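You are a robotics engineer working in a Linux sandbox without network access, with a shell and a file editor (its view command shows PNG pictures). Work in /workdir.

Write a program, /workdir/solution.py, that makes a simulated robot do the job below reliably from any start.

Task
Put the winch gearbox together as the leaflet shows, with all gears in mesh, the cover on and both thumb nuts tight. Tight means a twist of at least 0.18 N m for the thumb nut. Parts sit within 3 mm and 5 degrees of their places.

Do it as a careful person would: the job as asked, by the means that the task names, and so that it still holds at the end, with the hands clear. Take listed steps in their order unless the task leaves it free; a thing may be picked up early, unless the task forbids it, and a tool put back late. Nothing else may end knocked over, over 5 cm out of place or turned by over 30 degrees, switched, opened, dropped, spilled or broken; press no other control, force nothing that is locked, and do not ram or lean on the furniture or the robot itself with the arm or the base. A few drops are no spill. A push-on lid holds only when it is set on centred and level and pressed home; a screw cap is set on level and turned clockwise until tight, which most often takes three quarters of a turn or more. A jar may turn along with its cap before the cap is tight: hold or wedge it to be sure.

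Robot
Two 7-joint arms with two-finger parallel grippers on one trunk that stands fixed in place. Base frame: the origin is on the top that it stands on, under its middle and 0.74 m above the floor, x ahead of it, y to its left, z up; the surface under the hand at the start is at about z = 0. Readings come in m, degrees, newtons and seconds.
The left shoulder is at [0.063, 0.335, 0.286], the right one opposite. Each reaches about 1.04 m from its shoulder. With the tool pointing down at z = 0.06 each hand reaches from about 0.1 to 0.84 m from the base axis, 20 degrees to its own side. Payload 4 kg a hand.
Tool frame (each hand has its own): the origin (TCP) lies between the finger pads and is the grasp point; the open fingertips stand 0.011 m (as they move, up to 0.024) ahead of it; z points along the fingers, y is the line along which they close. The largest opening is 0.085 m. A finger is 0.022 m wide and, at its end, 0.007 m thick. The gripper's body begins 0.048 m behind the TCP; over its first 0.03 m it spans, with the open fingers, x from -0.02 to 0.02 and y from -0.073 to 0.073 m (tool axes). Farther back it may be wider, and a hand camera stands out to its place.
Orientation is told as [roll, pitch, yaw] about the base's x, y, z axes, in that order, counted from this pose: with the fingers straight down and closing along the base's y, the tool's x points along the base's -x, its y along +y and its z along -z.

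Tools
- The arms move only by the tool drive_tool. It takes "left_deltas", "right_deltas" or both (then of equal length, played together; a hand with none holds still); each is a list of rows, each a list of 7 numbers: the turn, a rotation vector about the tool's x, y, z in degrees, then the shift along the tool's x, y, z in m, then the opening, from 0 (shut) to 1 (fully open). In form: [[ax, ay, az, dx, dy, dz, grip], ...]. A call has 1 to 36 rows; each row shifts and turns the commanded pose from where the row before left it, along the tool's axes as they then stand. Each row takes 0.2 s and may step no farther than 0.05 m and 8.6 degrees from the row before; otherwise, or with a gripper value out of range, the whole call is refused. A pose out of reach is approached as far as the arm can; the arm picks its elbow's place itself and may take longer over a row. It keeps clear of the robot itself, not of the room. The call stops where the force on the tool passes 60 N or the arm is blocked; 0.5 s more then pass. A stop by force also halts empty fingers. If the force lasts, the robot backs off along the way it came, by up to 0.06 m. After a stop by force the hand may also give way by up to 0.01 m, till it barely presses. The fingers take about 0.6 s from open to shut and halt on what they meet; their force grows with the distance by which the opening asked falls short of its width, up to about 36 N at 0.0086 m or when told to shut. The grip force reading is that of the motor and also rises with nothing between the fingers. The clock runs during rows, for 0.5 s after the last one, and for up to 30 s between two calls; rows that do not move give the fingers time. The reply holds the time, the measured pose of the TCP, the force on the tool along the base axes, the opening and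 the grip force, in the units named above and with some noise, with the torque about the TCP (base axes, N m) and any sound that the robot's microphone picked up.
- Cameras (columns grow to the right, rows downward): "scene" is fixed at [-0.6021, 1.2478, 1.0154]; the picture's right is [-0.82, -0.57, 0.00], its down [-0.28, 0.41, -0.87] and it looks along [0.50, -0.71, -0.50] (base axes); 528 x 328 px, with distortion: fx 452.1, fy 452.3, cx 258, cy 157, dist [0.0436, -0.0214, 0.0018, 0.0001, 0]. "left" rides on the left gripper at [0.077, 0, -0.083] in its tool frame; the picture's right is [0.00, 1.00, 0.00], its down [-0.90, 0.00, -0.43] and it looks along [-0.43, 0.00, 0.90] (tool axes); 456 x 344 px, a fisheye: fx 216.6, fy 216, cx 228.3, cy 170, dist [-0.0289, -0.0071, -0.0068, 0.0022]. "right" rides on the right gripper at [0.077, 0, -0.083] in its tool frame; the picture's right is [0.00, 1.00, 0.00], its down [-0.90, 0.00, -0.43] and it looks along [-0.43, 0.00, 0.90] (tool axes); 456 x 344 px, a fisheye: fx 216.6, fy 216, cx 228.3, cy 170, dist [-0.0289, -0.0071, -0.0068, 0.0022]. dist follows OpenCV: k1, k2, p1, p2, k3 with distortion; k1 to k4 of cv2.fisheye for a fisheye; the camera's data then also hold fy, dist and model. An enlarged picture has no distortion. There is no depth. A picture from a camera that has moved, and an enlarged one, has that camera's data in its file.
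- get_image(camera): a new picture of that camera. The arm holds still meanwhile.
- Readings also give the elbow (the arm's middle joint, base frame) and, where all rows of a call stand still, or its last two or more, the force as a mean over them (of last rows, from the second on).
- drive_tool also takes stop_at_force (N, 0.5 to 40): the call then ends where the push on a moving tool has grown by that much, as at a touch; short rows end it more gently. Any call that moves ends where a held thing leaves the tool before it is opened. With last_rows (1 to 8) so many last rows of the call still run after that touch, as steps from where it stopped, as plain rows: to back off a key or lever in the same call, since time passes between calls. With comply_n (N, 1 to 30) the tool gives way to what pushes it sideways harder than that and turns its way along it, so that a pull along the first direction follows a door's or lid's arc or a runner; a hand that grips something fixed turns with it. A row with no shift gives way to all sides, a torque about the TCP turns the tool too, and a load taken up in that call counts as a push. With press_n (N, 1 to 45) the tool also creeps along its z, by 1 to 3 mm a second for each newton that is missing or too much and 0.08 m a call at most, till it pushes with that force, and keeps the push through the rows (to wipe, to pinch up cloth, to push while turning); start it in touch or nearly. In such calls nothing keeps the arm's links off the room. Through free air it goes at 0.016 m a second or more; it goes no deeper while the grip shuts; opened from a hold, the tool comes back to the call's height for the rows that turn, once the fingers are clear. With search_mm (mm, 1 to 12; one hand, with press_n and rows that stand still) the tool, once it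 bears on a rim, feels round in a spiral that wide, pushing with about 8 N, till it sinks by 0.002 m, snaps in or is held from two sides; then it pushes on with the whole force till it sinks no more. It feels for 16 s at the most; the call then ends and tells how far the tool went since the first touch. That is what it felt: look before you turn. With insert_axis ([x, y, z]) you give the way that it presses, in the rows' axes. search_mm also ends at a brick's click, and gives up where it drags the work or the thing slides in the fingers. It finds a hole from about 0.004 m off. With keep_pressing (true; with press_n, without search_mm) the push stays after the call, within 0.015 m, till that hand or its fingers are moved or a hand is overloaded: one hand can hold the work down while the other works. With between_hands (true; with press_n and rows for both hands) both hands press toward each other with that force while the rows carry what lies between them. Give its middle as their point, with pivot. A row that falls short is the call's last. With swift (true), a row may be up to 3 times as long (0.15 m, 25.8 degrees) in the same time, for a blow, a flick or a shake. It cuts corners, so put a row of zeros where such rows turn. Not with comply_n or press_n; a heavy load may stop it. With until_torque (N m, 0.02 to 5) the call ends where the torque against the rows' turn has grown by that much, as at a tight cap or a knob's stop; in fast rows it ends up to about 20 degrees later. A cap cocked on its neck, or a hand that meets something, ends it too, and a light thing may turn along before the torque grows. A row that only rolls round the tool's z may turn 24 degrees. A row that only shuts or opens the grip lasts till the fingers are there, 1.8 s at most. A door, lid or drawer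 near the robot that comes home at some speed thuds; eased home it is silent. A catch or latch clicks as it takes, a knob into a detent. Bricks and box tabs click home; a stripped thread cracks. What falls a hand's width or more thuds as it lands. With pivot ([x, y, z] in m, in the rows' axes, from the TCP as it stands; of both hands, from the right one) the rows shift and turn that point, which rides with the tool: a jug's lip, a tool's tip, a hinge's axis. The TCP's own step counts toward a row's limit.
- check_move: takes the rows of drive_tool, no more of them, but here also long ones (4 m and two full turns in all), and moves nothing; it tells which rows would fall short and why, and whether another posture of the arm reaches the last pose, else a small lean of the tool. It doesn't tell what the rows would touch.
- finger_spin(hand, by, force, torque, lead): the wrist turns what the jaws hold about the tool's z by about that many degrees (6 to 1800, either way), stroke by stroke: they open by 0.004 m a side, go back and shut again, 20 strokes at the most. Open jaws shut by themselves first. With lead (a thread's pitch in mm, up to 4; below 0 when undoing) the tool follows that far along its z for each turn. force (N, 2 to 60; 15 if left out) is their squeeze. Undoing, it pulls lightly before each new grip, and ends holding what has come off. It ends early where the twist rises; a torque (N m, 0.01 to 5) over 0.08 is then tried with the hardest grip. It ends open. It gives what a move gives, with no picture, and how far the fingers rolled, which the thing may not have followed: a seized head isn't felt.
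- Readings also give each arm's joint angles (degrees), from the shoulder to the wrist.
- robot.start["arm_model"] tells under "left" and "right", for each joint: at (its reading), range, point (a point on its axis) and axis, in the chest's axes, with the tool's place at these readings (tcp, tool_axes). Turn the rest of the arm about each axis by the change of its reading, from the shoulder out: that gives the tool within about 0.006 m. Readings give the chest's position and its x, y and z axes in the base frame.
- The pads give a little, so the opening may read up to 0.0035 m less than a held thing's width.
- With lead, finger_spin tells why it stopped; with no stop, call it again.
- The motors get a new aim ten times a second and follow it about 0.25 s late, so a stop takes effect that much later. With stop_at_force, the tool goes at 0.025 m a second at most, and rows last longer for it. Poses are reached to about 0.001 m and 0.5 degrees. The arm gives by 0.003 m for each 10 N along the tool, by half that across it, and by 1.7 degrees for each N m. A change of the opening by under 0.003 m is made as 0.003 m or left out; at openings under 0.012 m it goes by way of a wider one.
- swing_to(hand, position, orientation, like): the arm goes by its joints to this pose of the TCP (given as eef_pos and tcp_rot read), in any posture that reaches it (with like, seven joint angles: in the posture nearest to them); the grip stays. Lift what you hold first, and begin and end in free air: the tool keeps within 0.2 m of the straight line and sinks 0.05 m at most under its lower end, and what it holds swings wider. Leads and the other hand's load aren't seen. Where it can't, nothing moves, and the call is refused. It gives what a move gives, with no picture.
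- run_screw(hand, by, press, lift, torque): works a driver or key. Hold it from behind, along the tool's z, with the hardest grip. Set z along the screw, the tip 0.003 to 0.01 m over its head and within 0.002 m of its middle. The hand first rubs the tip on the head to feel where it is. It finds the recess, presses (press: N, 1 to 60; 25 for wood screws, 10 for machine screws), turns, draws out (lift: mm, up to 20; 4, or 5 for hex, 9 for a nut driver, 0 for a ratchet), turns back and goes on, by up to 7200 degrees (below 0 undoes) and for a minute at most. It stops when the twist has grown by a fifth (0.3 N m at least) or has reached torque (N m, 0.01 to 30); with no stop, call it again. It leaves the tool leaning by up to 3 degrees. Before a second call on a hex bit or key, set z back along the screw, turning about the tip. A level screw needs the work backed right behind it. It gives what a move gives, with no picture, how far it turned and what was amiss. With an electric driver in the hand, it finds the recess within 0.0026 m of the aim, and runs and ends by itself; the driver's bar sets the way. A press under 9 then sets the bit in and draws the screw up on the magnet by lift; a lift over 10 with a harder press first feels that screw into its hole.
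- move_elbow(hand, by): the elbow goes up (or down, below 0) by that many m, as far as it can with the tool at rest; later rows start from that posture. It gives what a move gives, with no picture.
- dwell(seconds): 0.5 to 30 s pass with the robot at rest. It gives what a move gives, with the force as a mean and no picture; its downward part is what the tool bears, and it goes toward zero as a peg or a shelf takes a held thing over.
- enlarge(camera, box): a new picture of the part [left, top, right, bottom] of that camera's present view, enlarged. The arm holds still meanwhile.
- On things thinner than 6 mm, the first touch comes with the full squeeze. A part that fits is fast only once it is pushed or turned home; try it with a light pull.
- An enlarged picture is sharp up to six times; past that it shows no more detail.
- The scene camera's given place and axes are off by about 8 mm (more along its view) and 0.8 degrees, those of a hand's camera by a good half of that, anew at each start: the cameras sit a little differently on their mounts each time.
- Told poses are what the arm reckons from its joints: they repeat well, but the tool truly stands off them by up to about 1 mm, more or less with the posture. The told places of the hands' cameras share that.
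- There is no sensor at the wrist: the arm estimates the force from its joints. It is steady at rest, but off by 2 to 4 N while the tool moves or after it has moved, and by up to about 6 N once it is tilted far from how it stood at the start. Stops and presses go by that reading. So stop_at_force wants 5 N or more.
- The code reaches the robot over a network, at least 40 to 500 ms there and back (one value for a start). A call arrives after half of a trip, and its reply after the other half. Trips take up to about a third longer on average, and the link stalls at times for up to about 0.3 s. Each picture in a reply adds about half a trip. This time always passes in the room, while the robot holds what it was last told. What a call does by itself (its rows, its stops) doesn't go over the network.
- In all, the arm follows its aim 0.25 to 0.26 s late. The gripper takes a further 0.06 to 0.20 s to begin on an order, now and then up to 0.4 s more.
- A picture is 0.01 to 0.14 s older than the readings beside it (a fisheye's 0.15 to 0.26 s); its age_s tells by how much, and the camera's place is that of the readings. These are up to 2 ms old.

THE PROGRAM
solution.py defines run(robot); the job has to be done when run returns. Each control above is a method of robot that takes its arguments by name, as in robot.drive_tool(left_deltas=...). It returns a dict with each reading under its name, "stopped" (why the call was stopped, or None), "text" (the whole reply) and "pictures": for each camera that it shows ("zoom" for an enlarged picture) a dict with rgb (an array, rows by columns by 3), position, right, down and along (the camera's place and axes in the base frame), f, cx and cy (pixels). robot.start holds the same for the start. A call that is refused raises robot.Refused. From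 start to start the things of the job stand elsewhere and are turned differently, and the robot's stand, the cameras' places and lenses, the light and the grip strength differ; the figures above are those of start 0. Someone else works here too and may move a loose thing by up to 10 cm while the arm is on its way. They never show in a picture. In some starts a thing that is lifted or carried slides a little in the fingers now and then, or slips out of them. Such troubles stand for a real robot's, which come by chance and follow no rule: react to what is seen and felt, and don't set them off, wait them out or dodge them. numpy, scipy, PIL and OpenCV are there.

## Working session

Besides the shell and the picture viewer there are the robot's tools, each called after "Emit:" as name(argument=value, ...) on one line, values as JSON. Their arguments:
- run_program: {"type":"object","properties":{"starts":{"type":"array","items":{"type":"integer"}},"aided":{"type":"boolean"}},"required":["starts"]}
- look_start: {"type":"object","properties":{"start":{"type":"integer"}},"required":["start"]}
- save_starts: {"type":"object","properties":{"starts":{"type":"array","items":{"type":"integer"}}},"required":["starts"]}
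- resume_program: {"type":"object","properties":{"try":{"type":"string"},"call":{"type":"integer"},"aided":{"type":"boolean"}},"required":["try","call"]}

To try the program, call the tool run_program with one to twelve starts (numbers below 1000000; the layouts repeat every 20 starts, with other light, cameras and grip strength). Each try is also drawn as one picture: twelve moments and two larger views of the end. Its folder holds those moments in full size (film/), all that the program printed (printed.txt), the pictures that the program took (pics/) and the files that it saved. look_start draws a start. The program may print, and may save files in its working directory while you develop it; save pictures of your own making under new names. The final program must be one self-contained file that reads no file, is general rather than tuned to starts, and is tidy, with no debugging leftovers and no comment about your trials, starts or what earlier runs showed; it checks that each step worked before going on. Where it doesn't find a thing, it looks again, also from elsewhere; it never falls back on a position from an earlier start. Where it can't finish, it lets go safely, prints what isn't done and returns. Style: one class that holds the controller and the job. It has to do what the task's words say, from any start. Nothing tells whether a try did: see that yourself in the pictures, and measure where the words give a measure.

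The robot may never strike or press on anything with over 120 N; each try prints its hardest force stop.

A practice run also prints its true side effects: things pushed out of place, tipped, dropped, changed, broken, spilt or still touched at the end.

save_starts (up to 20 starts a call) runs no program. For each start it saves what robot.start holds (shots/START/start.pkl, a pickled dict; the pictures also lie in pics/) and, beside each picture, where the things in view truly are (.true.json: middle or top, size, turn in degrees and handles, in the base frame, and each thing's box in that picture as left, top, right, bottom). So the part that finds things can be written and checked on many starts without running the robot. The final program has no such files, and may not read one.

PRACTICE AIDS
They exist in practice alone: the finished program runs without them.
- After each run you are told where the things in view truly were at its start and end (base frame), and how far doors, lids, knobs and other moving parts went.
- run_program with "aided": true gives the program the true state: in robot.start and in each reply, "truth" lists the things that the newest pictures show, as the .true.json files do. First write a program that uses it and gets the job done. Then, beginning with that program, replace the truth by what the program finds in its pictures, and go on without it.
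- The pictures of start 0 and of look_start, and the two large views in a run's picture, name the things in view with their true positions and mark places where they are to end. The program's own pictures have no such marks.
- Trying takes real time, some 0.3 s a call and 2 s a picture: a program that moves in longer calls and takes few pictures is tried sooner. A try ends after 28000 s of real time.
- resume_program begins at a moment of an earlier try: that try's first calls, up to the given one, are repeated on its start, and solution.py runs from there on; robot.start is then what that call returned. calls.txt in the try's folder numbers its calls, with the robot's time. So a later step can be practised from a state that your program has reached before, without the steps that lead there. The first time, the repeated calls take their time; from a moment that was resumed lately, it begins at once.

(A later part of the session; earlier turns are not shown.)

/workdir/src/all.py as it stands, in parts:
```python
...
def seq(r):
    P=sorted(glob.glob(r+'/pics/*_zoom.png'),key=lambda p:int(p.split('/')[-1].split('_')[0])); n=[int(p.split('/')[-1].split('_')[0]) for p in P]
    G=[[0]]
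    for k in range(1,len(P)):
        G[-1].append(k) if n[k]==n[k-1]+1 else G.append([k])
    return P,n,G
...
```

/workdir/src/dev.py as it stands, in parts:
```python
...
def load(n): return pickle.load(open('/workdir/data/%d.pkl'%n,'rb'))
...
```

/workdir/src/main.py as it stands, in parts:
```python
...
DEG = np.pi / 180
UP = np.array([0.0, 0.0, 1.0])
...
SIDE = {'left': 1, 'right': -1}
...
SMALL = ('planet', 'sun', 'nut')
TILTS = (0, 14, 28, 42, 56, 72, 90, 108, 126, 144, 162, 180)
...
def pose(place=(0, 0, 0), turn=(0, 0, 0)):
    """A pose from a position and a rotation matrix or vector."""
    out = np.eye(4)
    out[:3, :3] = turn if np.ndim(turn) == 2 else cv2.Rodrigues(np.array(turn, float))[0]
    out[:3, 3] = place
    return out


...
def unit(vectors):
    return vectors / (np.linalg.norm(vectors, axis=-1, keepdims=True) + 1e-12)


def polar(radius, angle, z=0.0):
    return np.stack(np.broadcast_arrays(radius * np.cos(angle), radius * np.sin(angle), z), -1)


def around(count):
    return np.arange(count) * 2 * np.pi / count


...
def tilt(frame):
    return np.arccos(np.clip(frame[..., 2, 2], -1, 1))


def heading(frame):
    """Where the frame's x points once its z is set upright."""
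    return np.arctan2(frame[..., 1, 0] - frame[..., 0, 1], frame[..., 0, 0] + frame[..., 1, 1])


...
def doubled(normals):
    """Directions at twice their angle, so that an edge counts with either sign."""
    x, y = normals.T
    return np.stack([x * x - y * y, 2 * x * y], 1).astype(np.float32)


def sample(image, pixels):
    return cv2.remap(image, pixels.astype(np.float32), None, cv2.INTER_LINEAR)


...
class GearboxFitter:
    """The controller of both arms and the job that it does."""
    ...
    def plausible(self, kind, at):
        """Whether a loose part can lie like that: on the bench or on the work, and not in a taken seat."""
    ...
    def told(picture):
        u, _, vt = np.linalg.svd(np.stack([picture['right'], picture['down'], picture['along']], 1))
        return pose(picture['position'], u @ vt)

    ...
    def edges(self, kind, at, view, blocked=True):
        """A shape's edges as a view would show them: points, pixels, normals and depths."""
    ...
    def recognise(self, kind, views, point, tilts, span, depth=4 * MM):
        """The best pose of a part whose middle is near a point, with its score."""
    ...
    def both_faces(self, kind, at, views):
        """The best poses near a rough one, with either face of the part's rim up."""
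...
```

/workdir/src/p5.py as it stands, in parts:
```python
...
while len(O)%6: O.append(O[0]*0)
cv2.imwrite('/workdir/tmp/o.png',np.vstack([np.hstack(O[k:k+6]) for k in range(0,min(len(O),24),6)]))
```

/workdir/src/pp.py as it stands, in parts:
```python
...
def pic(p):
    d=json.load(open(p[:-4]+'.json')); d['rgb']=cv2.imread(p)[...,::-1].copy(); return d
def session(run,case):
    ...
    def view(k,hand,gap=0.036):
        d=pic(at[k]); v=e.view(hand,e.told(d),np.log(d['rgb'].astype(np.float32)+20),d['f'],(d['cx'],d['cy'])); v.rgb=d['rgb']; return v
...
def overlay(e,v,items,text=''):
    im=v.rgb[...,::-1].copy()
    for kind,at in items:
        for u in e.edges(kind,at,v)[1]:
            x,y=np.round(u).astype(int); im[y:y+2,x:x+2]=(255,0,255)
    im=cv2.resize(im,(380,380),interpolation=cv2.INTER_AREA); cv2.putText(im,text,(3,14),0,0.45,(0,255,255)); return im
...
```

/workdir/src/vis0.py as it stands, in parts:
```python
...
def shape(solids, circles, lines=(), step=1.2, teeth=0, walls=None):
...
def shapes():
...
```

```bash
cd /workdir/runs && for r in 02[4-9]_*; do echo -n "$r $(ls $r/pics 2>/dev/null| grep -c zoom.png) $(wc -l < $r/solution.py) | "; done; echo; ls 028_start219/pics | sed -n 300,330p; ls 028_start219/pics | grep -v zoom | head; grep -n "" 028_start219/calls.txt | sed -n 255,300p
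```

```text
024_start81 0 1519 | 024_start83 0 1519 | 024_start85 0 1519 | 024_start86 0 1519 | 024_start87 0 1519 | 024_start90 0 1519 | 024_start91 0 1519 | 024_start93 0 1519 | 024_start95 0 1519 | 024_start96 0 1519 | 024_start97 0 1519 | 024_start98 0 1519 | 025_start100 0 1545 | 025_start102 0 1545 | 025_start104 0 1545 | 025_start108 0 1545 | 025_start109 0 1545 | 025_start110 0 1545 | 025_start112 0 1545 | 025_start114 0 1545 | 025_start116 0 1545 | 025_start118 0 1545 | 025_start119 0 1545 | 025_start138 0 1545 | 026_start116 48 1559 | 026_start138 48 1559 | 027_start200 163 1341 | 027_start201 196 1341 | 027_start202 137 1341 | 027_start203 312 1341 | 027_start204 161 1341 | 027_start205 192 1341 | 027_start206 246 1341 | 027_start207 175 1341 | 027_start208 180 1341 | 027_start209 154 1341 | 027_start210 159 1341 | 027_start211 180 1341 | 028_start212 130 1346 | 028_start213 149 1346 | 028_start214 135 1346 | 028_start215 163 1346 | 028_start216 169 1346 | 028_start217 178 1346 | 028_start218 155 1346 | 028_start219 748 1346 | 028_start223 169 1346 | 028_start226 173 1346 | 028_start231 183 1346 | 028_start238 155 1346 | 029_start219 0 1568 | 
1195_zoom.png
1197_zoom.json
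1197_zoom.png
1199_zoom.json
1199_zoom.png
119_zoom.json
119_zoom.png
1202_zoom.json
1202_zoom.png
1204_zoom.json
1204_zoom.png
1207_zoom.json
1207_zoom.png
1209_zoom.json
1209_zoom.png
120_zoom.json
120_zoom.png
1212_zoom.json
1212_zoom.png
1213_zoom.json
1213_zoom.png
1214_zoom.json
1214_zoom.png
1215_zoom.json
1215_zoom.png
1216_zoom.json
1216_zoom.png
1217_zoom.json
1217_zoom.png
1218_zoom.json
1218_zoom.png
000_left.json
000_left.png
000_right.json
000_right.png
000_scene.json
000_scene.png
255:255 396.1 s drive_tool
256:256 396.2 s enlarge
257:257 396.4 s enlarge
258:258 396.7 s enlarge
259:259 400.6 s drive_tool
260:260 402.2 s drive_tool
261:261 404.3 s drive_tool
262:262 404.4 s enlarge
263:263 404.8 s enlarge
264:264 410.9 s drive_tool
265:265 414.0 s drive_tool
266:266 414.1 s enlarge
267:267 414.5 s enlarge
268:268 419.3 s drive_tool
269:269 421.9 s drive_tool
270:270 423.2 s drive_tool
271:271 426.8 s drive_tool
272:272 431.9 s drive_tool
273:273 433.1 s drive_tool
274:274 434.6 s drive_tool
275:275 437.9 s drive_tool
276:276 442.4 s drive_tool
277:277 443.7 s drive_tool
278:278 447.1 s drive_tool
279:279 451.3 s drive_tool
280:280 452.6 s drive_tool
281:281 454.0 s drive_tool
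282:282 457.9 s drive_tool
283:283 462.3 s drive_tool
284:284 463.6 s drive_tool
285:285 464.8 s drive_tool
286:286 468.2 s drive_tool
287:287 472.2 s drive_tool
288:288 473.7 s drive_tool
289:289 477.1 s drive_tool
290:290 481.3 s drive_tool
291:291 482.7 s drive_tool
292:292 486.1 s drive_tool
293:293 490.3 s drive_tool
294:294 491.5 s drive_tool
295:295 492.8 s drive_tool
296:296 496.1 s drive_tool
297:297 500.7 s drive_tool
298:298 502.1 s drive_tool
299:299 505.5 s drive_tool
300:300 509.5 s drive_tool
```

```bash
cd /workdir/src && cat > p7.py <<'E'
# collects the examine pairs of the stored runs
from pp import *
import io, contextlib
os.environ['Q']='1'
XY={}
for s in range(20):
    d=json.load(open(f'/workdir/shots/{s}/pics/000_scene.true.json')); L=d if isinstance(d,list) else d.get('things',d)
    XY[s]=[t['centre'][:2] for t in L if t['name']=='winch gear case'][0]
def ray(e,d,hand):
    c=e.told(d)@e.mount[hand]; h,w=d['rgb'].shape[:2]
    return c[:3,3],unit(c[:3,:3]@[(w/2-d['cx'])/d['f'],(h/2-d['cy'])/d['f'],1])
def meet(a,b):
    A=sum(np.eye(3)-np.outer(r,r) for _,r in (a,b)); B=sum((np.eye(3)-np.outer(r,r))@o for o,r in (a,b))
    p=np.linalg.solve(A,B); return p,np.linalg.norm(np.cross(p-a[0],a[1]))
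out=[]
for run in sorted(os.path.basename(p) for p in glob.glob('/workdir/runs/02[78]_*')):
    s=int(run.split('start')[1])
    with contextlib.redirect_stdout(io.StringIO()): e,view,n=session(run,XY[s%20])
    P,n,G=seq('/workdir/runs/'+run); at=dict(zip(n,P))
    S=[n[g[0]] for g in G if len(g)==1 and g[0]>=24]
    k=0; c=0
    while k<len(S)-1:
        a,b=S[k],S[k+1]; k+=1
        da,db=pic(at[a]),pic(at[b])
        if b-a>4 or min(da['position'][2],db['position'][2])<0.305 or np.dot(da['right'],db['right'])>0.3: continue
        m={h:meet(ray(e,da,h),ray(e,db,h)) for h in SIDE}
        if min(v[1] for v in m.values())>0.01: continue
        p=m['left'][0]; rad=da['rgb'].shape[1]/2/da['f']*np.linalg.norm(p-da['position'])
        k+=1
        if rad>0.07: continue
        out.append(dict(run=run,a=at[a],b=at[b],meet=m,rad=rad,mount={h:e.mount[h].copy() for h in SIDE},case=e.case.copy())); c+=1
    print(run,c,flush=True)
pickle.dump(out,open('/workdir/tmp/pairs.pkl','wb')); print(len(out))
E
time python3 p7.py
```

```text
027_start200 10
027_start201 8
027_start202 8
027_start203 21
027_start204 9
027_start205 9
027_start206 10
027_start207 9
027_start208 8
027_start209 9
027_start210 10
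027_start211 10
028_start212 7
028_start213 8
028_start214 8
028_start215 8
028_start216 11
028_start217 10
028_start218 12
028_start219 144
028_start223 8
028_start226 9
028_start231 12
028_start238 12
370
real	0m57.652s
user	0m55.162s
sys	0m1.470s
```

```bash
cd /workdir/src && cat > p8.py <<'E'
from pp import *
pairs=pickle.load(open('/workdir/tmp/pairs.pkl','rb'))
start=pickle.load(open('/workdir/shots/0/start.pkl','rb')); e=GearboxFitter(Record(start=start))
def views(p,hand):
    e.mount=p['mount']; V=[]
    for f in (p['a'],p['b']):
        d=pic(f); v=e.view(hand,e.told(d),np.log(d['rgb'].astype(np.float32)+20),d['f'],(d['cx'],d['cy'])); v.rgb=d['rgb']; V.append(v)
    return V
if __name__=='__main__':
    part=int(sys.argv[1]); out={}
    for k,p in enumerate(pairs):
        if k%2!=part: continue
        size=p['rad']; guess=min(SMALL,key=lambda kind:abs(e.shapes[kind].radius+0.03-size))
        q={h:max(e.recognise(kind,views(p,h),p['meet'][h][0],(0,),(0.012,0.012))[1] for kind in (guess,'nut')) for h in SIDE}
        hand=max(SIDE,key=lambda h:q[h]-30*p['meet'][h][1]); V=views(p,hand); mid=p['meet'][hand][0]; R=[]
        for kind,tilts in [('nut',TILTS[:3]),('nut',TILTS[:7]),('nut',TILTS[7:])]+[(kind,(0,14)) for kind in ('planet','sun')]:
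            f=e.recognise(kind,V,mid,tilts,(0.018,0.018)); R.append((kind,*f))
            if kind=='nut' and f[1]>0.25: R+=[(kind,*g) for g in e.both_faces(kind,f[0],V)]
        out[k]=(hand,R,q); print(k,hand,{h:round(v,2) for h,v in q.items()},[round(p['meet'][h][1]*1e3,1) for h in SIDE],max(R,key=lambda r:r[2])[::2],flush=True)
    pickle.dump(out,open(f'/workdir/tmp/fits{part}.pkl','wb'))
E
(timeout 570 python3 p8.py 0 > ../tmp/p8a.txt 2>&1 &) ; time timeout 570 python3 p8.py 1 > ../tmp/p8b.txt 2>&1; sleep 8; head -30 ../tmp/p8a.txt; tail -2 ../tmp/p8a.txt ../tmp/p8b.txt
```

```text
0 left {'left': 0.82, 'right': 0.51} [np.float64(0.9), np.float64(2.2)] ('planet', 0.8155311346054077)
2 left {'left': 0.82, 'right': 0.59} [np.float64(0.4), np.float64(1.7)] ('planet', 0.8187928199768066)
4 right {'left': 0.33, 'right': 0.71} [np.float64(0.0), np.float64(1.5)] ('nut', 0.7245309948921204)
6 left {'left': 0.06, 'right': 0.05} [np.float64(0.0), np.float64(1.6)] ('nut', 0.15266190469264984)
8 left {'left': 0.26, 'right': 0.3} [np.float64(0.5), np.float64(2.0)] ('nut', 0.3338990807533264)
10 left {'left': 0.78, 'right': 0.51} [np.float64(1.0), np.float64(0.9)] ('planet', 0.7759984135627747)
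12 left {'left': 0.79, 'right': 0.53} [np.float64(1.0), np.float64(1.0)] ('planet', 0.7923860549926758)
14 right {'left': 0.19, 'right': 0.21} [np.float64(0.3), np.float64(0.5)] ('sun', 0.7872776985168457)
16 right {'left': 0.3, 'right': 0.32} [np.float64(0.7), np.float64(0.5)] ('nut', 0.3705214262008667)
18 left {'left': 0.78, 'right': 0.42} [np.float64(0.7), np.float64(0.1)] ('planet', 0.7813563942909241)
20 right {'left': 0.22, 'right': 0.24} [np.float64(3.0), np.float64(2.1)] ('nut', 0.3494777977466583)
22 left {'left': 0.76, 'right': 0.36} [np.float64(0.1), np.float64(0.4)] ('sun', 0.7648738622665405)
24 left {'left': 0.31, 'right': 0.27} [np.float64(1.1), np.float64(0.9)] ('nut', 0.3937438726425171)
26 left {'left': 0.8, 'right': 0.33} [np.float64(0.2), np.float64(7.9)] ('planet', 0.8018635511398315)
28 left {'left': 0.77, 'right': 0.3} [np.float64(0.7), np.float64(8.3)] ('planet', 0.7745140194892883)
30 left {'left': 0.28, 'right': 0.28} [np.float64(0.2), np.float64(8.0)] ('nut', 0.49146366119384766)
32 left {'left': 0.2, 'right': 0.2} [np.float64(0.0), np.float64(7.1)] ('nut', 0.30230334401130676)
34 left {'left': 0.13, 'right': 0.1} [np.float64(0.3), np.float64(7.2)] ('nut', 0.3968857228755951)
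36 left {'left': 0.14, 'right': 0.06} [np.float64(0.2), np.float64(7.6)] ('nut', 0.515446126461029)
38 left {'left': 0.17, 'right': 0.2} [np.float64(0.5), np.float64(7.4)] ('nut', 0.35942342877388)
40 right {'left': 0.39, 'right': 0.84} [np.float64(6.8), np.float64(0.8)] ('nut', 0.8471696972846985)
42 right {'left': 0.47, 'right': 0.81} [np.float64(6.3), np.float64(0.8)] ('nut', 0.8093417286872864)
44 left {'left': 0.25, 'right': 0.19} [np.float64(0.3), np.float64(7.9)] ('nut', 0.620963990688324)
46 left {'left': 0.78, 'right': 0.26} [np.float64(0.5), np.float64(8.2)] ('nut', 0.7919429540634155)
48 left {'left': 0.78, 'right': 0.36} [np.float64(0.9), np.float64(1.6)] ('planet', 0.7841013073921204)
50 left {'left': 0.28, 'right': 0.2} [np.float64(2.2), np.float64(0.2)] ('sun', 0.36675867438316345)
52 right {'left': 0.27, 'right': 0.55} [np.float64(2.1), np.float64(0.5)] ('nut', 0.5607600212097168)
54 right {'left': 0.41, 'right': 0.81} [np.float64(2.0), np.float64(0.4)] ('nut', 0.8149568438529968)
56 left {'left': 0.85, 'right': 0.6} [np.float64(0.2), np.float64(0.2)] ('planet', 0.8453522324562073)
58 left {'left': 0.82, 'right': 0.59} [np.float64(0.4), np.float64(0.4)] ('planet', 0.8181467056274414)
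real	6m58.545s
user	6m52.467s
sys	0m1.992s
tail: option used in invalid context -- 2
```

```bash
cd /workdir/src && sleep 20; ls ../tmp/fits*.pkl && cat > p9.py <<'E'
from p8 import *
F={**pickle.load(open('/workdir/tmp/fits0.pkl','rb')),**pickle.load(open('/workdir/tmp/fits1.pkl','rb'))}
def setup(k):
    p=pairs[k]; hand,R,q=F[k]; V=views(p,hand); e.case=p['case']
    e.board=pose((p['case'][0,3]-0.03,p['case'][1,3],0),UP*heading(e.case))
    return p,hand,R,V
if __name__=='__main__':
    rows=[]
    for k in sorted(F):
        p,hand,R,V=setup(k)
        if max(R,key=lambda r:r[2])[0]!='nut' and max(r[2] for r in R)>0.55: continue
        N=[r for r in R if r[0]=='nut']
        ok=[r for r in N if e.plausible('nut',r[1])]
        r=max(ok or N,key=lambda r:r[2])
        if r[2]<0.42: continue
        im=np.hstack([cv2.resize(overlay(e,v,[('nut',r[1])][:j]),(96,96),interpolation=cv2.INTER_AREA) for j,v in enumerate(V)])
        cv2.putText(im,'%d %.2f %s t%.0f'%(k,r[2],'' if ok else 'X',tilt(r[1])/DEG),(2,10),0,0.38,(0,255,255)); rows.append((r[2],im))
    rows.sort(key=lambda r:-r[0]); T=[r[1] for r in rows]; print(len(T))
    while len(T)%8: T.append(T[0]*0)
    S=np.vstack([np.hstack(T[k:k+8]) for k in range(0,len(T),8)])
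    cv2.imwrite('/workdir/tmp/o.png',S[:96*11]); cv2.imwrite('/workdir/tmp/o2.png',S[96*11:])
E
time python3 p9.py
```

```text
../tmp/fits0.pkl
../tmp/fits1.pkl
126
real	0m17.433s
user	0m17.302s
sys	0m0.389s
```

View /workdir/tmp/o.png

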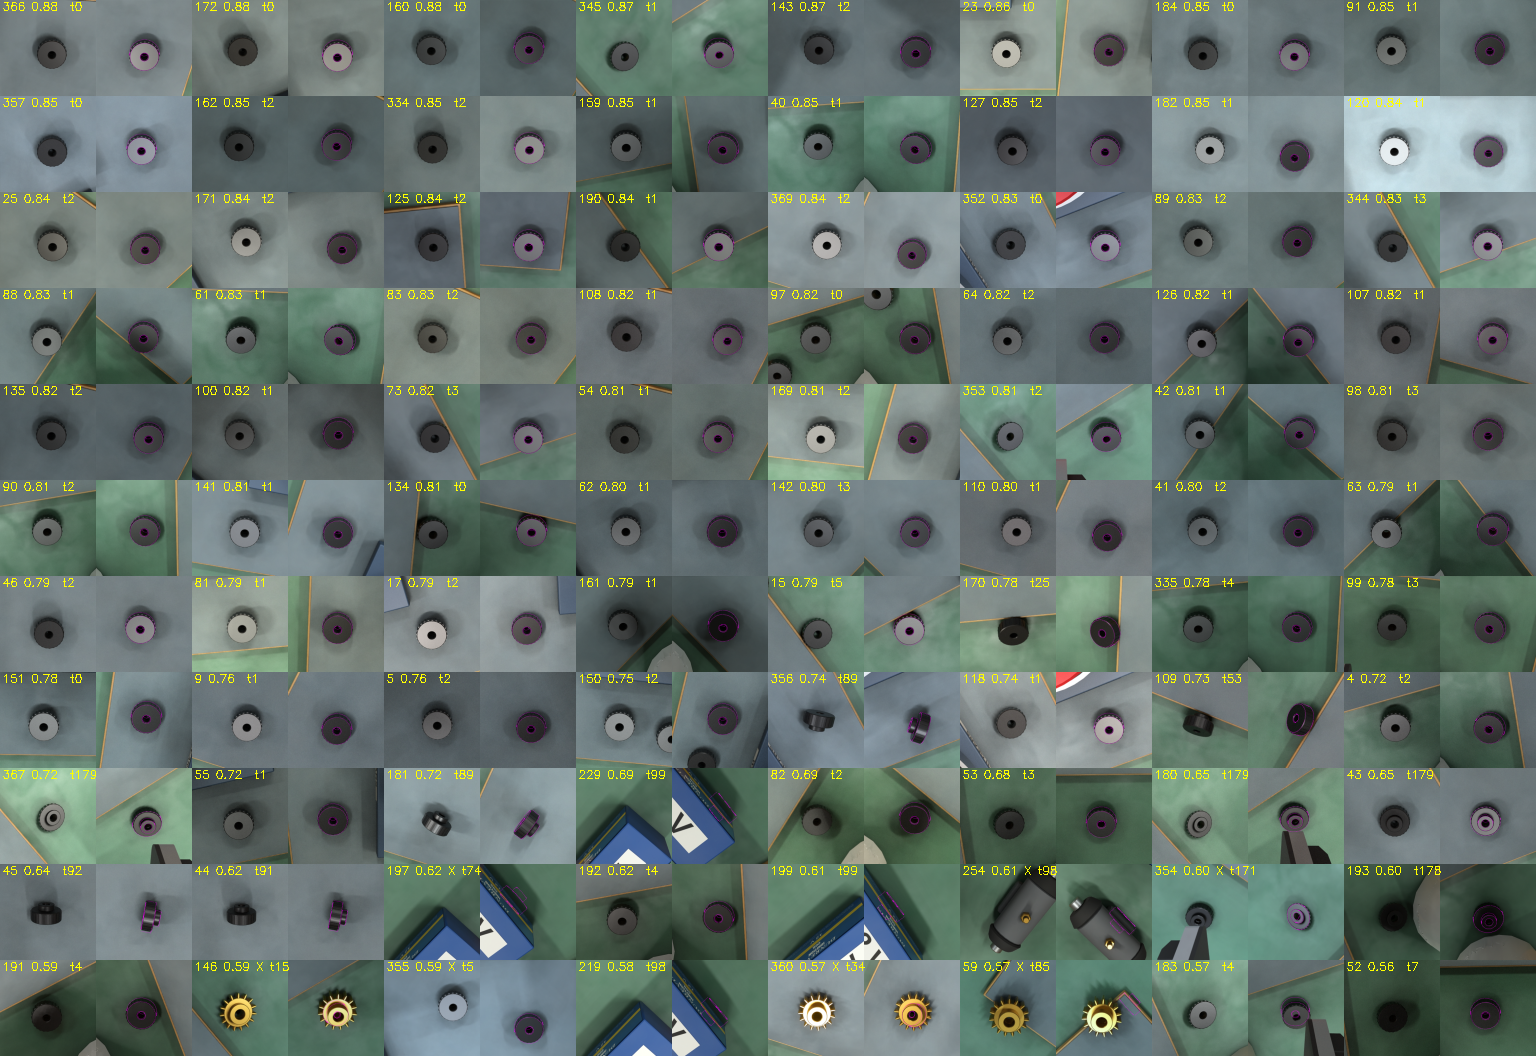

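View /workdir/tmp/o2.png

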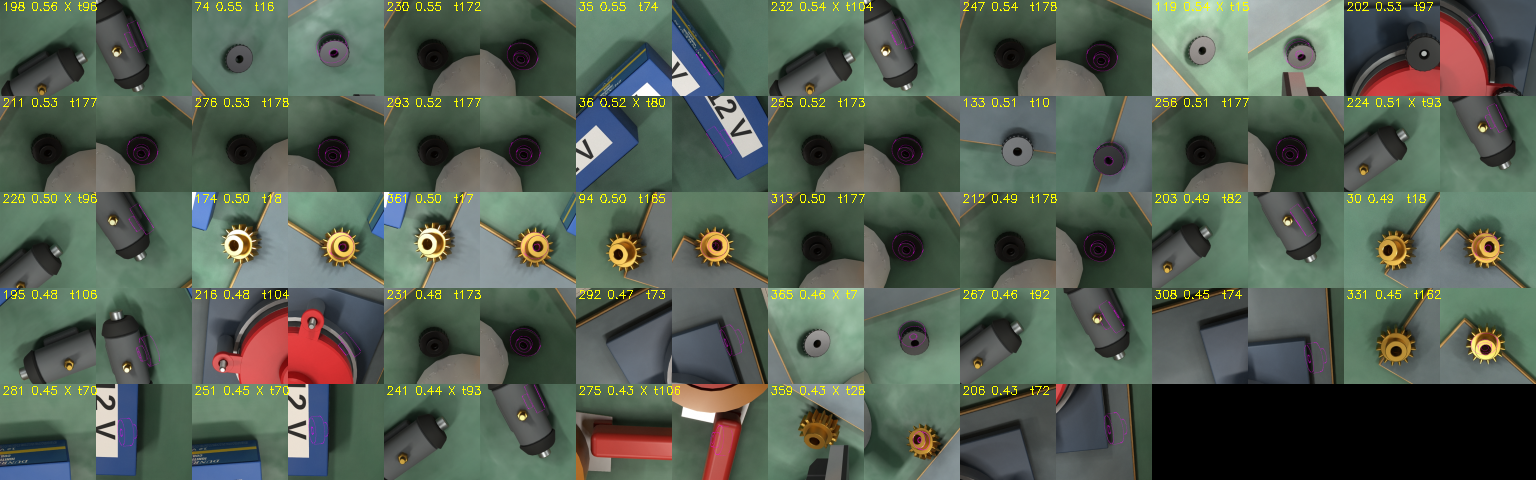

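```bash
cd /workdir/src && cat > p10.py <<'E'
from p9 import *
def weakest(kind,at,V,power=1):
    out=[]
    for v in V:
        _,px,nm,_=e.edges(kind,at,v)
        if not len(px): out.append(0); continue
        d=doubled(nm); a=(sample(v.field,px[None])[0]*d).sum(1)
        w=(1+d@polar(1,around(12))[:,:2].T)**power
        out.append((a@w/w.sum(0)).min())
    return out
JUNK={229,197,199,254,219,198,35,232,36,224,220,203,195,216,292,267,308,281,251,241,275,206}
for k in sorted(F):
    p,hand,R,V=setup(k)
    if max(R,key=lambda r:r[2])[0]!='nut' and max(r[2] for r in R)>0.55: continue
    N=[r for r in R if r[0]=='nut']; ok=[r for r in N if e.plausible('nut',r[1])]
    r=max(ok or N,key=lambda r:r[2])
    if r[2]<0.40 or r[2]>0.745: continue
    print('JUNK' if k in JUNK else '    ',k,p['run'][9:],os.path.basename(p['a'])[:4],hand,{h:round(v,2) for h,v in F[k][2].items()},'%.2f tilt %3.0f'%(r[2],tilt(r[1])/DEG),'' if ok else 'X',np.round(r[1][:3,3],3),'w1',np.round(weakest('nut',r[1],V),2),'w3',np.round(weakest('nut',r[1],V,3),2))
E
python3 p10.py | sort
```

```text
     109 210 376_ right {'left': 0.23, 'right': 0.33} 0.73 tilt  53  [0.172 0.019 0.006] w1 [0.7 0.7] w3 [0.68 0.67]
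     118 211 292_ left {'left': 0.3, 'right': 0.36} 0.74 tilt   1  [ 0.172 -0.018  0.013] w1 [0.81 0.61] w3 [0.8  0.56]
     119 211 374_ left {'left': 0.45, 'right': 0.39} 0.54 tilt  15 X [ 0.091 -0.153 -0.01 ] w1 [0.8  0.15] w3 [0.75 0.11]
     131 213 176_ left {'left': 0.31, 'right': 0.3} 0.41 tilt  31  [0.167 0.122 0.016] w1 [0.2  0.52] w3 [0.16 0.45]
     133 213 262_ left {'left': 0.48, 'right': 0.24} 0.51 tilt  10  [ 0.185 -0.144  0.023] w1 [0.28 0.68] w3 [0.24 0.65]
     146 215 150_ right {'left': 0.39, 'right': 0.43} 0.59 tilt  15 X [ 0.138 -0.211 -0.006] w1 [0.45 0.48] w3 [0.36 0.46]
     174 218 113_ right {'left': 0.35, 'right': 0.33} 0.50 tilt  18  [0.223 0.18  0.007] w1 [0.3  0.56] w3 [0.25 0.48]
     180 218 281_ left {'left': 0.57, 'right': 0.35} 0.65 tilt 179  [ 0.093 -0.161  0.015] w1 [0.57 0.64] w3 [0.56 0.6 ]
     181 218 301_ right {'left': 0.31, 'right': 0.31} 0.72 tilt  89  [ 0.19  -0.026  0.025] w1 [0.58 0.85] w3 [0.49 0.84]
     183 218 404_ left {'left': 0.56, 'right': 0.4} 0.57 tilt   4  [ 0.094 -0.432 -0.002] w1 [0.76 0.2 ] w3 [0.73 0.15]
     191 219 356_ right {'left': 0.44, 'right': 0.59} 0.59 tilt   4  [ 0.154 -0.299 -0.   ] w1 [0.59 0.43] w3 [0.58 0.36]
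     192 219 390_ right {'left': 0.47, 'right': 0.57} 0.62 tilt   4  [ 0.154 -0.299 -0.001] w1 [0.72 0.33] w3 [0.69 0.25]
     193 219 461_ left {'left': 0.6, 'right': 0.37} 0.60 tilt 178  [ 0.126 -0.347  0.014] w1 [0.53 0.59] w3 [0.51 0.56]
     202 219 509_ left {'left': 0.14, 'right': 0.12} 0.53 tilt  97  [ 0.379 -0.192  0.031] w1 [-0.27 -0.45] w3 [-0.36 -0.47]
     204 219 520_ left {'left': 0.18, 'right': 0.16} 0.42 tilt  88 X [ 0.428 -0.062  0.017] w1 [0.02 0.02] w3 [ 0.  -0.1]
     211 219 622_ right {'left': 0.42, 'right': 0.54} 0.53 tilt 177  [ 0.125 -0.348  0.015] w1 [0.5  0.52] w3 [0.45 0.5 ]
     212 219 655_ right {'left': 0.38, 'right': 0.49} 0.49 tilt 178  [ 0.125 -0.348  0.014] w1 [0.42 0.49] w3 [0.41 0.49]
     217 219 678_ left {'left': 0.1, 'right': 0.1} 0.42 tilt  81  [0.23  0.316 0.014] w1 [-0.25 -0.26] w3 [-0.36 -0.33]
     222 219 702_ right {'left': 0.17, 'right': 0.19} 0.40 tilt  73 X [ 0.281 -0.037  0.01 ] w1 [-0.   -0.16] w3 [-0.15 -0.16]
     225 219 717_ left {'left': 0.17, 'right': 0.13} 0.41 tilt  74  [ 0.438 -0.062  0.048] w1 [ 0.12 -0.  ] w3 [ 0.06 -0.06]
     227 219 726_ right {'left': 0.13, 'right': 0.21} 0.40 tilt  73 X [ 0.497 -0.302 -0.003] w1 [-0.29 -0.01] w3 [-0.31 -0.1 ]
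     230 219 771_ right {'left': 0.37, 'right': 0.57} 0.55 tilt 172  [ 0.124 -0.348  0.015] w1 [0.53 0.51] w3 [0.48 0.47]
     231 219 805_ right {'left': 0.39, 'right': 0.5} 0.48 tilt 173  [ 0.125 -0.348  0.015] w1 [0.53 0.32] w3 [0.5  0.28]
     244 219 867_ right {'left': 0.15, 'right': 0.17} 0.40 tilt  72  [ 0.439 -0.231  0.03 ] w1 [-0.34  0.01] w3 [-0.34 -0.07]
     247 219 910_ right {'left': 0.42, 'right': 0.5} 0.54 tilt 178  [ 0.125 -0.348  0.014] w1 [0.47 0.56] w3 [0.44 0.53]
     250 219 922_ right {'left': 0.13, 'right': 0.11} 0.41 tilt  74  [ 0.393 -0.095  0.049] w1 [-0.18 -0.28] w3 [-0.34 -0.29]
     253 219 936_ right {'left': 0.13, 'right': 0.1} 0.42 tilt  73 X [ 0.222  0.303 -0.017] w1 [-0.25  0.06] w3 [-0.35  0.02]
     255 219 971_ right {'left': 0.4, 'right': 0.52} 0.52 tilt 173  [ 0.125 -0.347  0.015] w1 [0.54 0.44] w3 [0.5  0.41]
     256 219 1005 right {'left': 0.35, 'right': 0.48} 0.51 tilt 177  [ 0.125 -0.348  0.014] w1 [0.45 0.52] w3 [0.41 0.51]
     261 219 1025 right {'left': 0.17, 'right': 0.2} 0.42 tilt 110  [ 0.362 -0.1    0.055] w1 [-0.28 -0.01] w3 [-0.39 -0.04]
     272 219 1079 right {'left': 0.17, 'right': 0.16} 0.41 tilt  72  [ 0.439 -0.232  0.03 ] w1 [-0.3  0. ] w3 [-0.31 -0.09]
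     276 219 1126 right {'left': 0.4, 'right': 0.5} 0.53 tilt 178  [ 0.125 -0.348  0.014] w1 [0.47 0.54] w3 [0.44 0.52]
     285 219 1174 left {'left': 0.2, 'right': 0.14} 0.41 tilt  76  [ 0.437 -0.064  0.036] w1 [-0.11  0.03] w3 [-0.11 -0.1 ]
     286 219 1178 right {'left': 0.14, 'right': 0.17} 0.42 tilt 105  [ 0.425 -0.234  0.035] w1 [-0.23 -0.18] w3 [-0.34 -0.2 ]
     293 219 1240 right {'left': 0.41, 'right': 0.48} 0.52 tilt 177  [ 0.125 -0.348  0.014] w1 [0.44 0.56] w3 [0.42 0.56]
     298 219 1261 right {'left': 0.12, 'right': 0.12} 0.42 tilt  70 X [ 0.336  0.286 -0.008] w1 [-0.11 -0.04] w3 [-0.14 -0.08]
     30 203 223_ left {'left': 0.28, 'right': 0.28} 0.49 tilt  18  [0.454 0.287 0.009] w1 [0.36 0.48] w3 [0.32 0.43]
     313 219 1364 right {'left': 0.39, 'right': 0.52} 0.50 tilt 177  [ 0.125 -0.348  0.014] w1 [0.49 0.41] w3 [0.45 0.36]
     331 223 146_ right {'left': 0.35, 'right': 0.46} 0.45 tilt 162  [0.441 0.288 0.032] w1 [0.38 0.38] w3 [0.3  0.34]
     354 231 339_ right {'left': 0.39, 'right': 0.49} 0.60 tilt 171 X [ 0.06  -0.14   0.007] w1 [0.39 0.72] w3 [0.36 0.7 ]
     355 231 357_ left {'left': 0.38, 'right': 0.21} 0.59 tilt   5 X [ 0.325 -0.183  0.005] w1 [0.35 0.74] w3 [0.34 0.72]
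     356 231 435_ left {'left': 0.22, 'right': 0.23} 0.74 tilt  89  [ 0.166 -0.024  0.027] w1 [0.78 0.66] w3 [0.72 0.62]
     359 238 113_ left {'left': 0.28, 'right': 0.22} 0.43 tilt  28 X [ 0.09   0.052 -0.081] w1 [0.13 0.51] w3 [0.09 0.5 ]
     360 238 133_ left {'left': 0.44, 'right': 0.4} 0.57 tilt  34 X [ 0.192  0.016 -0.003] w1 [0.35 0.6 ] w3 [0.3  0.54]
     361 238 160_ right {'left': 0.25, 'right': 0.33} 0.50 tilt  17  [0.223 0.182 0.007] w1 [0.32 0.52] w3 [0.27 0.44]
     365 238 283_ left {'left': 0.37, 'right': 0.37} 0.46 tilt   7 X [ 0.089 -0.433 -0.028] w1 [0.4  0.47] w3 [0.35 0.43]
     367 238 383_ left {'left': 0.68, 'right': 0.6} 0.72 tilt 179  [ 0.093 -0.161  0.016] w1 [0.66 0.72] w3 [0.64 0.71]
     4 200 228_ right {'left': 0.33, 'right': 0.71} 0.72 tilt   2  [ 0.152 -0.276  0.001] w1 [0.73 0.68] w3 [0.72 0.65]
     43 203 589_ left {'left': 0.63, 'right': 0.26} 0.65 tilt 179  [ 0.228 -0.233  0.027] w1 [0.6 0.6] w3 [0.56 0.57]
     44 203 607_ left {'left': 0.25, 'right': 0.19} 0.62 tilt  91  [0.248 0.098 0.027] w1 [0.57 0.28] w3 [0.49 0.26]
     45 203 642_ left {'left': 0.24, 'right': 0.15} 0.64 tilt  92  [0.248 0.097 0.028] w1 [0.6  0.31] w3 [0.54 0.29]
     52 204 248_ right {'left': 0.27, 'right': 0.55} 0.56 tilt   7  [ 0.131 -0.421  0.001] w1 [0.39 0.69] w3 [0.37 0.65]
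     53 204 284_ right {'left': 0.42, 'right': 0.68} 0.68 tilt   3  [ 0.131 -0.421 -0.   ] w1 [0.65 0.56] w3 [0.6  0.51]
     55 204 381_ right {'left': 0.38, 'right': 0.72} 0.72 tilt   1  [ 0.222 -0.212  0.012] w1 [0.77 0.54] w3 [0.74 0.48]
     59 205 212_ right {'left': 0.34, 'right': 0.36} 0.57 tilt  85 X [ 0.448  0.298 -0.025] w1 [-0.34 -0.07] w3 [-0.41 -0.09]
     74 206 511_ left {'left': 0.37, 'right': 0.36} 0.55 tilt  16  [ 0.133 -0.172 -0.002] w1 [0.66 0.34] w3 [0.65 0.32]
     82 207 385_ right {'left': 0.28, 'right': 0.69} 0.69 tilt   2  [ 0.152 -0.349 -0.   ] w1 [0.63 0.65] w3 [0.6  0.61]
     94 209 147_ left {'left': 0.29, 'right': 0.32} 0.50 tilt 165  [0.46  0.186 0.029] w1 [0.31 0.47] w3 [0.19 0.43]
JUNK 195 219 474_ left {'left': 0.09, 'right': 0.1} 0.48 tilt 106  [0.212 0.32  0.016] w1 [-0.3 -0.3] w3 [-0.35 -0.54]
JUNK 197 219 483_ left {'left': 0.17, 'right': 0.14} 0.62 tilt  74 X [ 0.339  0.307 -0.   ] w1 [-0.36 -0.28] w3 [-0.43 -0.35]
JUNK 198 219 487_ right {'left': 0.13, 'right': 0.16} 0.56 tilt  96 X [ 0.21   0.316 -0.009] w1 [-0.32 -0.27] w3 [-0.52 -0.38]
JUNK 199 219 496_ left {'left': 0.11, 'right': 0.11} 0.61 tilt  99  [0.319 0.334 0.017] w1 [-0.28 -0.28] w3 [-0.39 -0.4 ]
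JUNK 203 219 513_ left {'left': 0.2, 'right': 0.17} 0.49 tilt  82  [0.219 0.308 0.018] w1 [-0.12 -0.33] w3 [-0.12 -0.37]
JUNK 206 219 529_ right {'left': 0.16, 'right': 0.18} 0.43 tilt  72  [ 0.44  -0.229  0.031] w1 [-0.31  0.03] w3 [-0.32 -0.08]
JUNK 216 219 672_ right {'left': 0.11, 'right': 0.09} 0.48 tilt 104  [ 0.381 -0.105  0.051] w1 [-0.31 -0.2 ] w3 [-0.31 -0.25]
JUNK 219 219 688_ left {'left': 0.16, 'right': 0.11} 0.58 tilt  98  [0.323 0.293 0.014] w1 [-0.31 -0.17] w3 [-0.4  -0.23]
JUNK 220 219 692_ left {'left': 0.14, 'right': 0.13} 0.50 tilt  96 X [0.204 0.301 0.004] w1 [-0.24 -0.42] w3 [-0.3  -0.44]
JUNK 224 219 712_ right {'left': 0.19, 'right': 0.2} 0.51 tilt  93 X [ 0.201  0.309 -0.041] w1 [-0.16 -0.32] w3 [-0.28 -0.37]
JUNK 229 219 743_ left {'left': 0.13, 'right': 0.14} 0.69 tilt  99  [0.324 0.293 0.019] w1 [-0.32 -0.1 ] w3 [-0.36 -0.19]
JUNK 232 219 810_ right {'left': 0.16, 'right': 0.2} 0.54 tilt 104 X [ 0.21   0.32  -0.006] w1 [-0.33 -0.37] w3 [-0.35 -0.49]
JUNK 241 219 852_ left {'left': 0.17, 'right': 0.17} 0.44 tilt  93 X [ 0.202  0.317 -0.023] w1 [-0.22 -0.33] w3 [-0.4  -0.36]
JUNK 251 219 926_ right {'left': 0.18, 'right': 0.17} 0.45 tilt  70 X [ 0.328  0.287 -0.03 ] w1 [-0.01 -0.01] w3 [-0.07 -0.03]
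JUNK 254 219 942_ left {'left': 0.19, 'right': 0.2} 0.61 tilt  98 X [0.208 0.318 0.007] w1 [-0.3  -0.42] w3 [-0.39 -0.44]
JUNK 267 219 1057 left {'left': 0.22, 'right': 0.15} 0.46 tilt  92  [0.199 0.311 0.019] w1 [-0.04 -0.28] w3 [-0.11 -0.32]
JUNK 275 219 1091 right {'left': 0.17, 'right': 0.2} 0.43 tilt 106 X [ 0.262 -0.634  0.001] w1 [-0.29 -0.04] w3 [-0.31 -0.13]
JUNK 281 219 1146 right {'left': 0.19, 'right': 0.18} 0.45 tilt  70 X [ 0.329  0.286 -0.026] w1 [ 0.09 -0.01] w3 [ 0.04 -0.04]
JUNK 292 219 1207 right {'left': 0.19, 'right': 0.19} 0.47 tilt  73  [ 0.439 -0.069  0.031] w1 [-0.05 -0.06] w3 [-0.07 -0.23]
JUNK 308 219 1314 right {'left': 0.16, 'right': 0.18} 0.45 tilt  74  [ 0.439 -0.067  0.03 ] w1 [-0.01 -0.01] w3 [-0.01 -0.15]
JUNK 35 203 332_ left {'left': 0.11, 'right': 0.09} 0.55 tilt  74  [0.334 0.393 0.013] w1 [-0.1  -0.26] w3 [-0.18 -0.32]
JUNK 36 203 336_ left {'left': 0.14, 'right': 0.06} 0.52 tilt  80 X [0.292 0.405 0.048] w1 [-0.08 -0.01] w3 [-0.09 -0.02]
```

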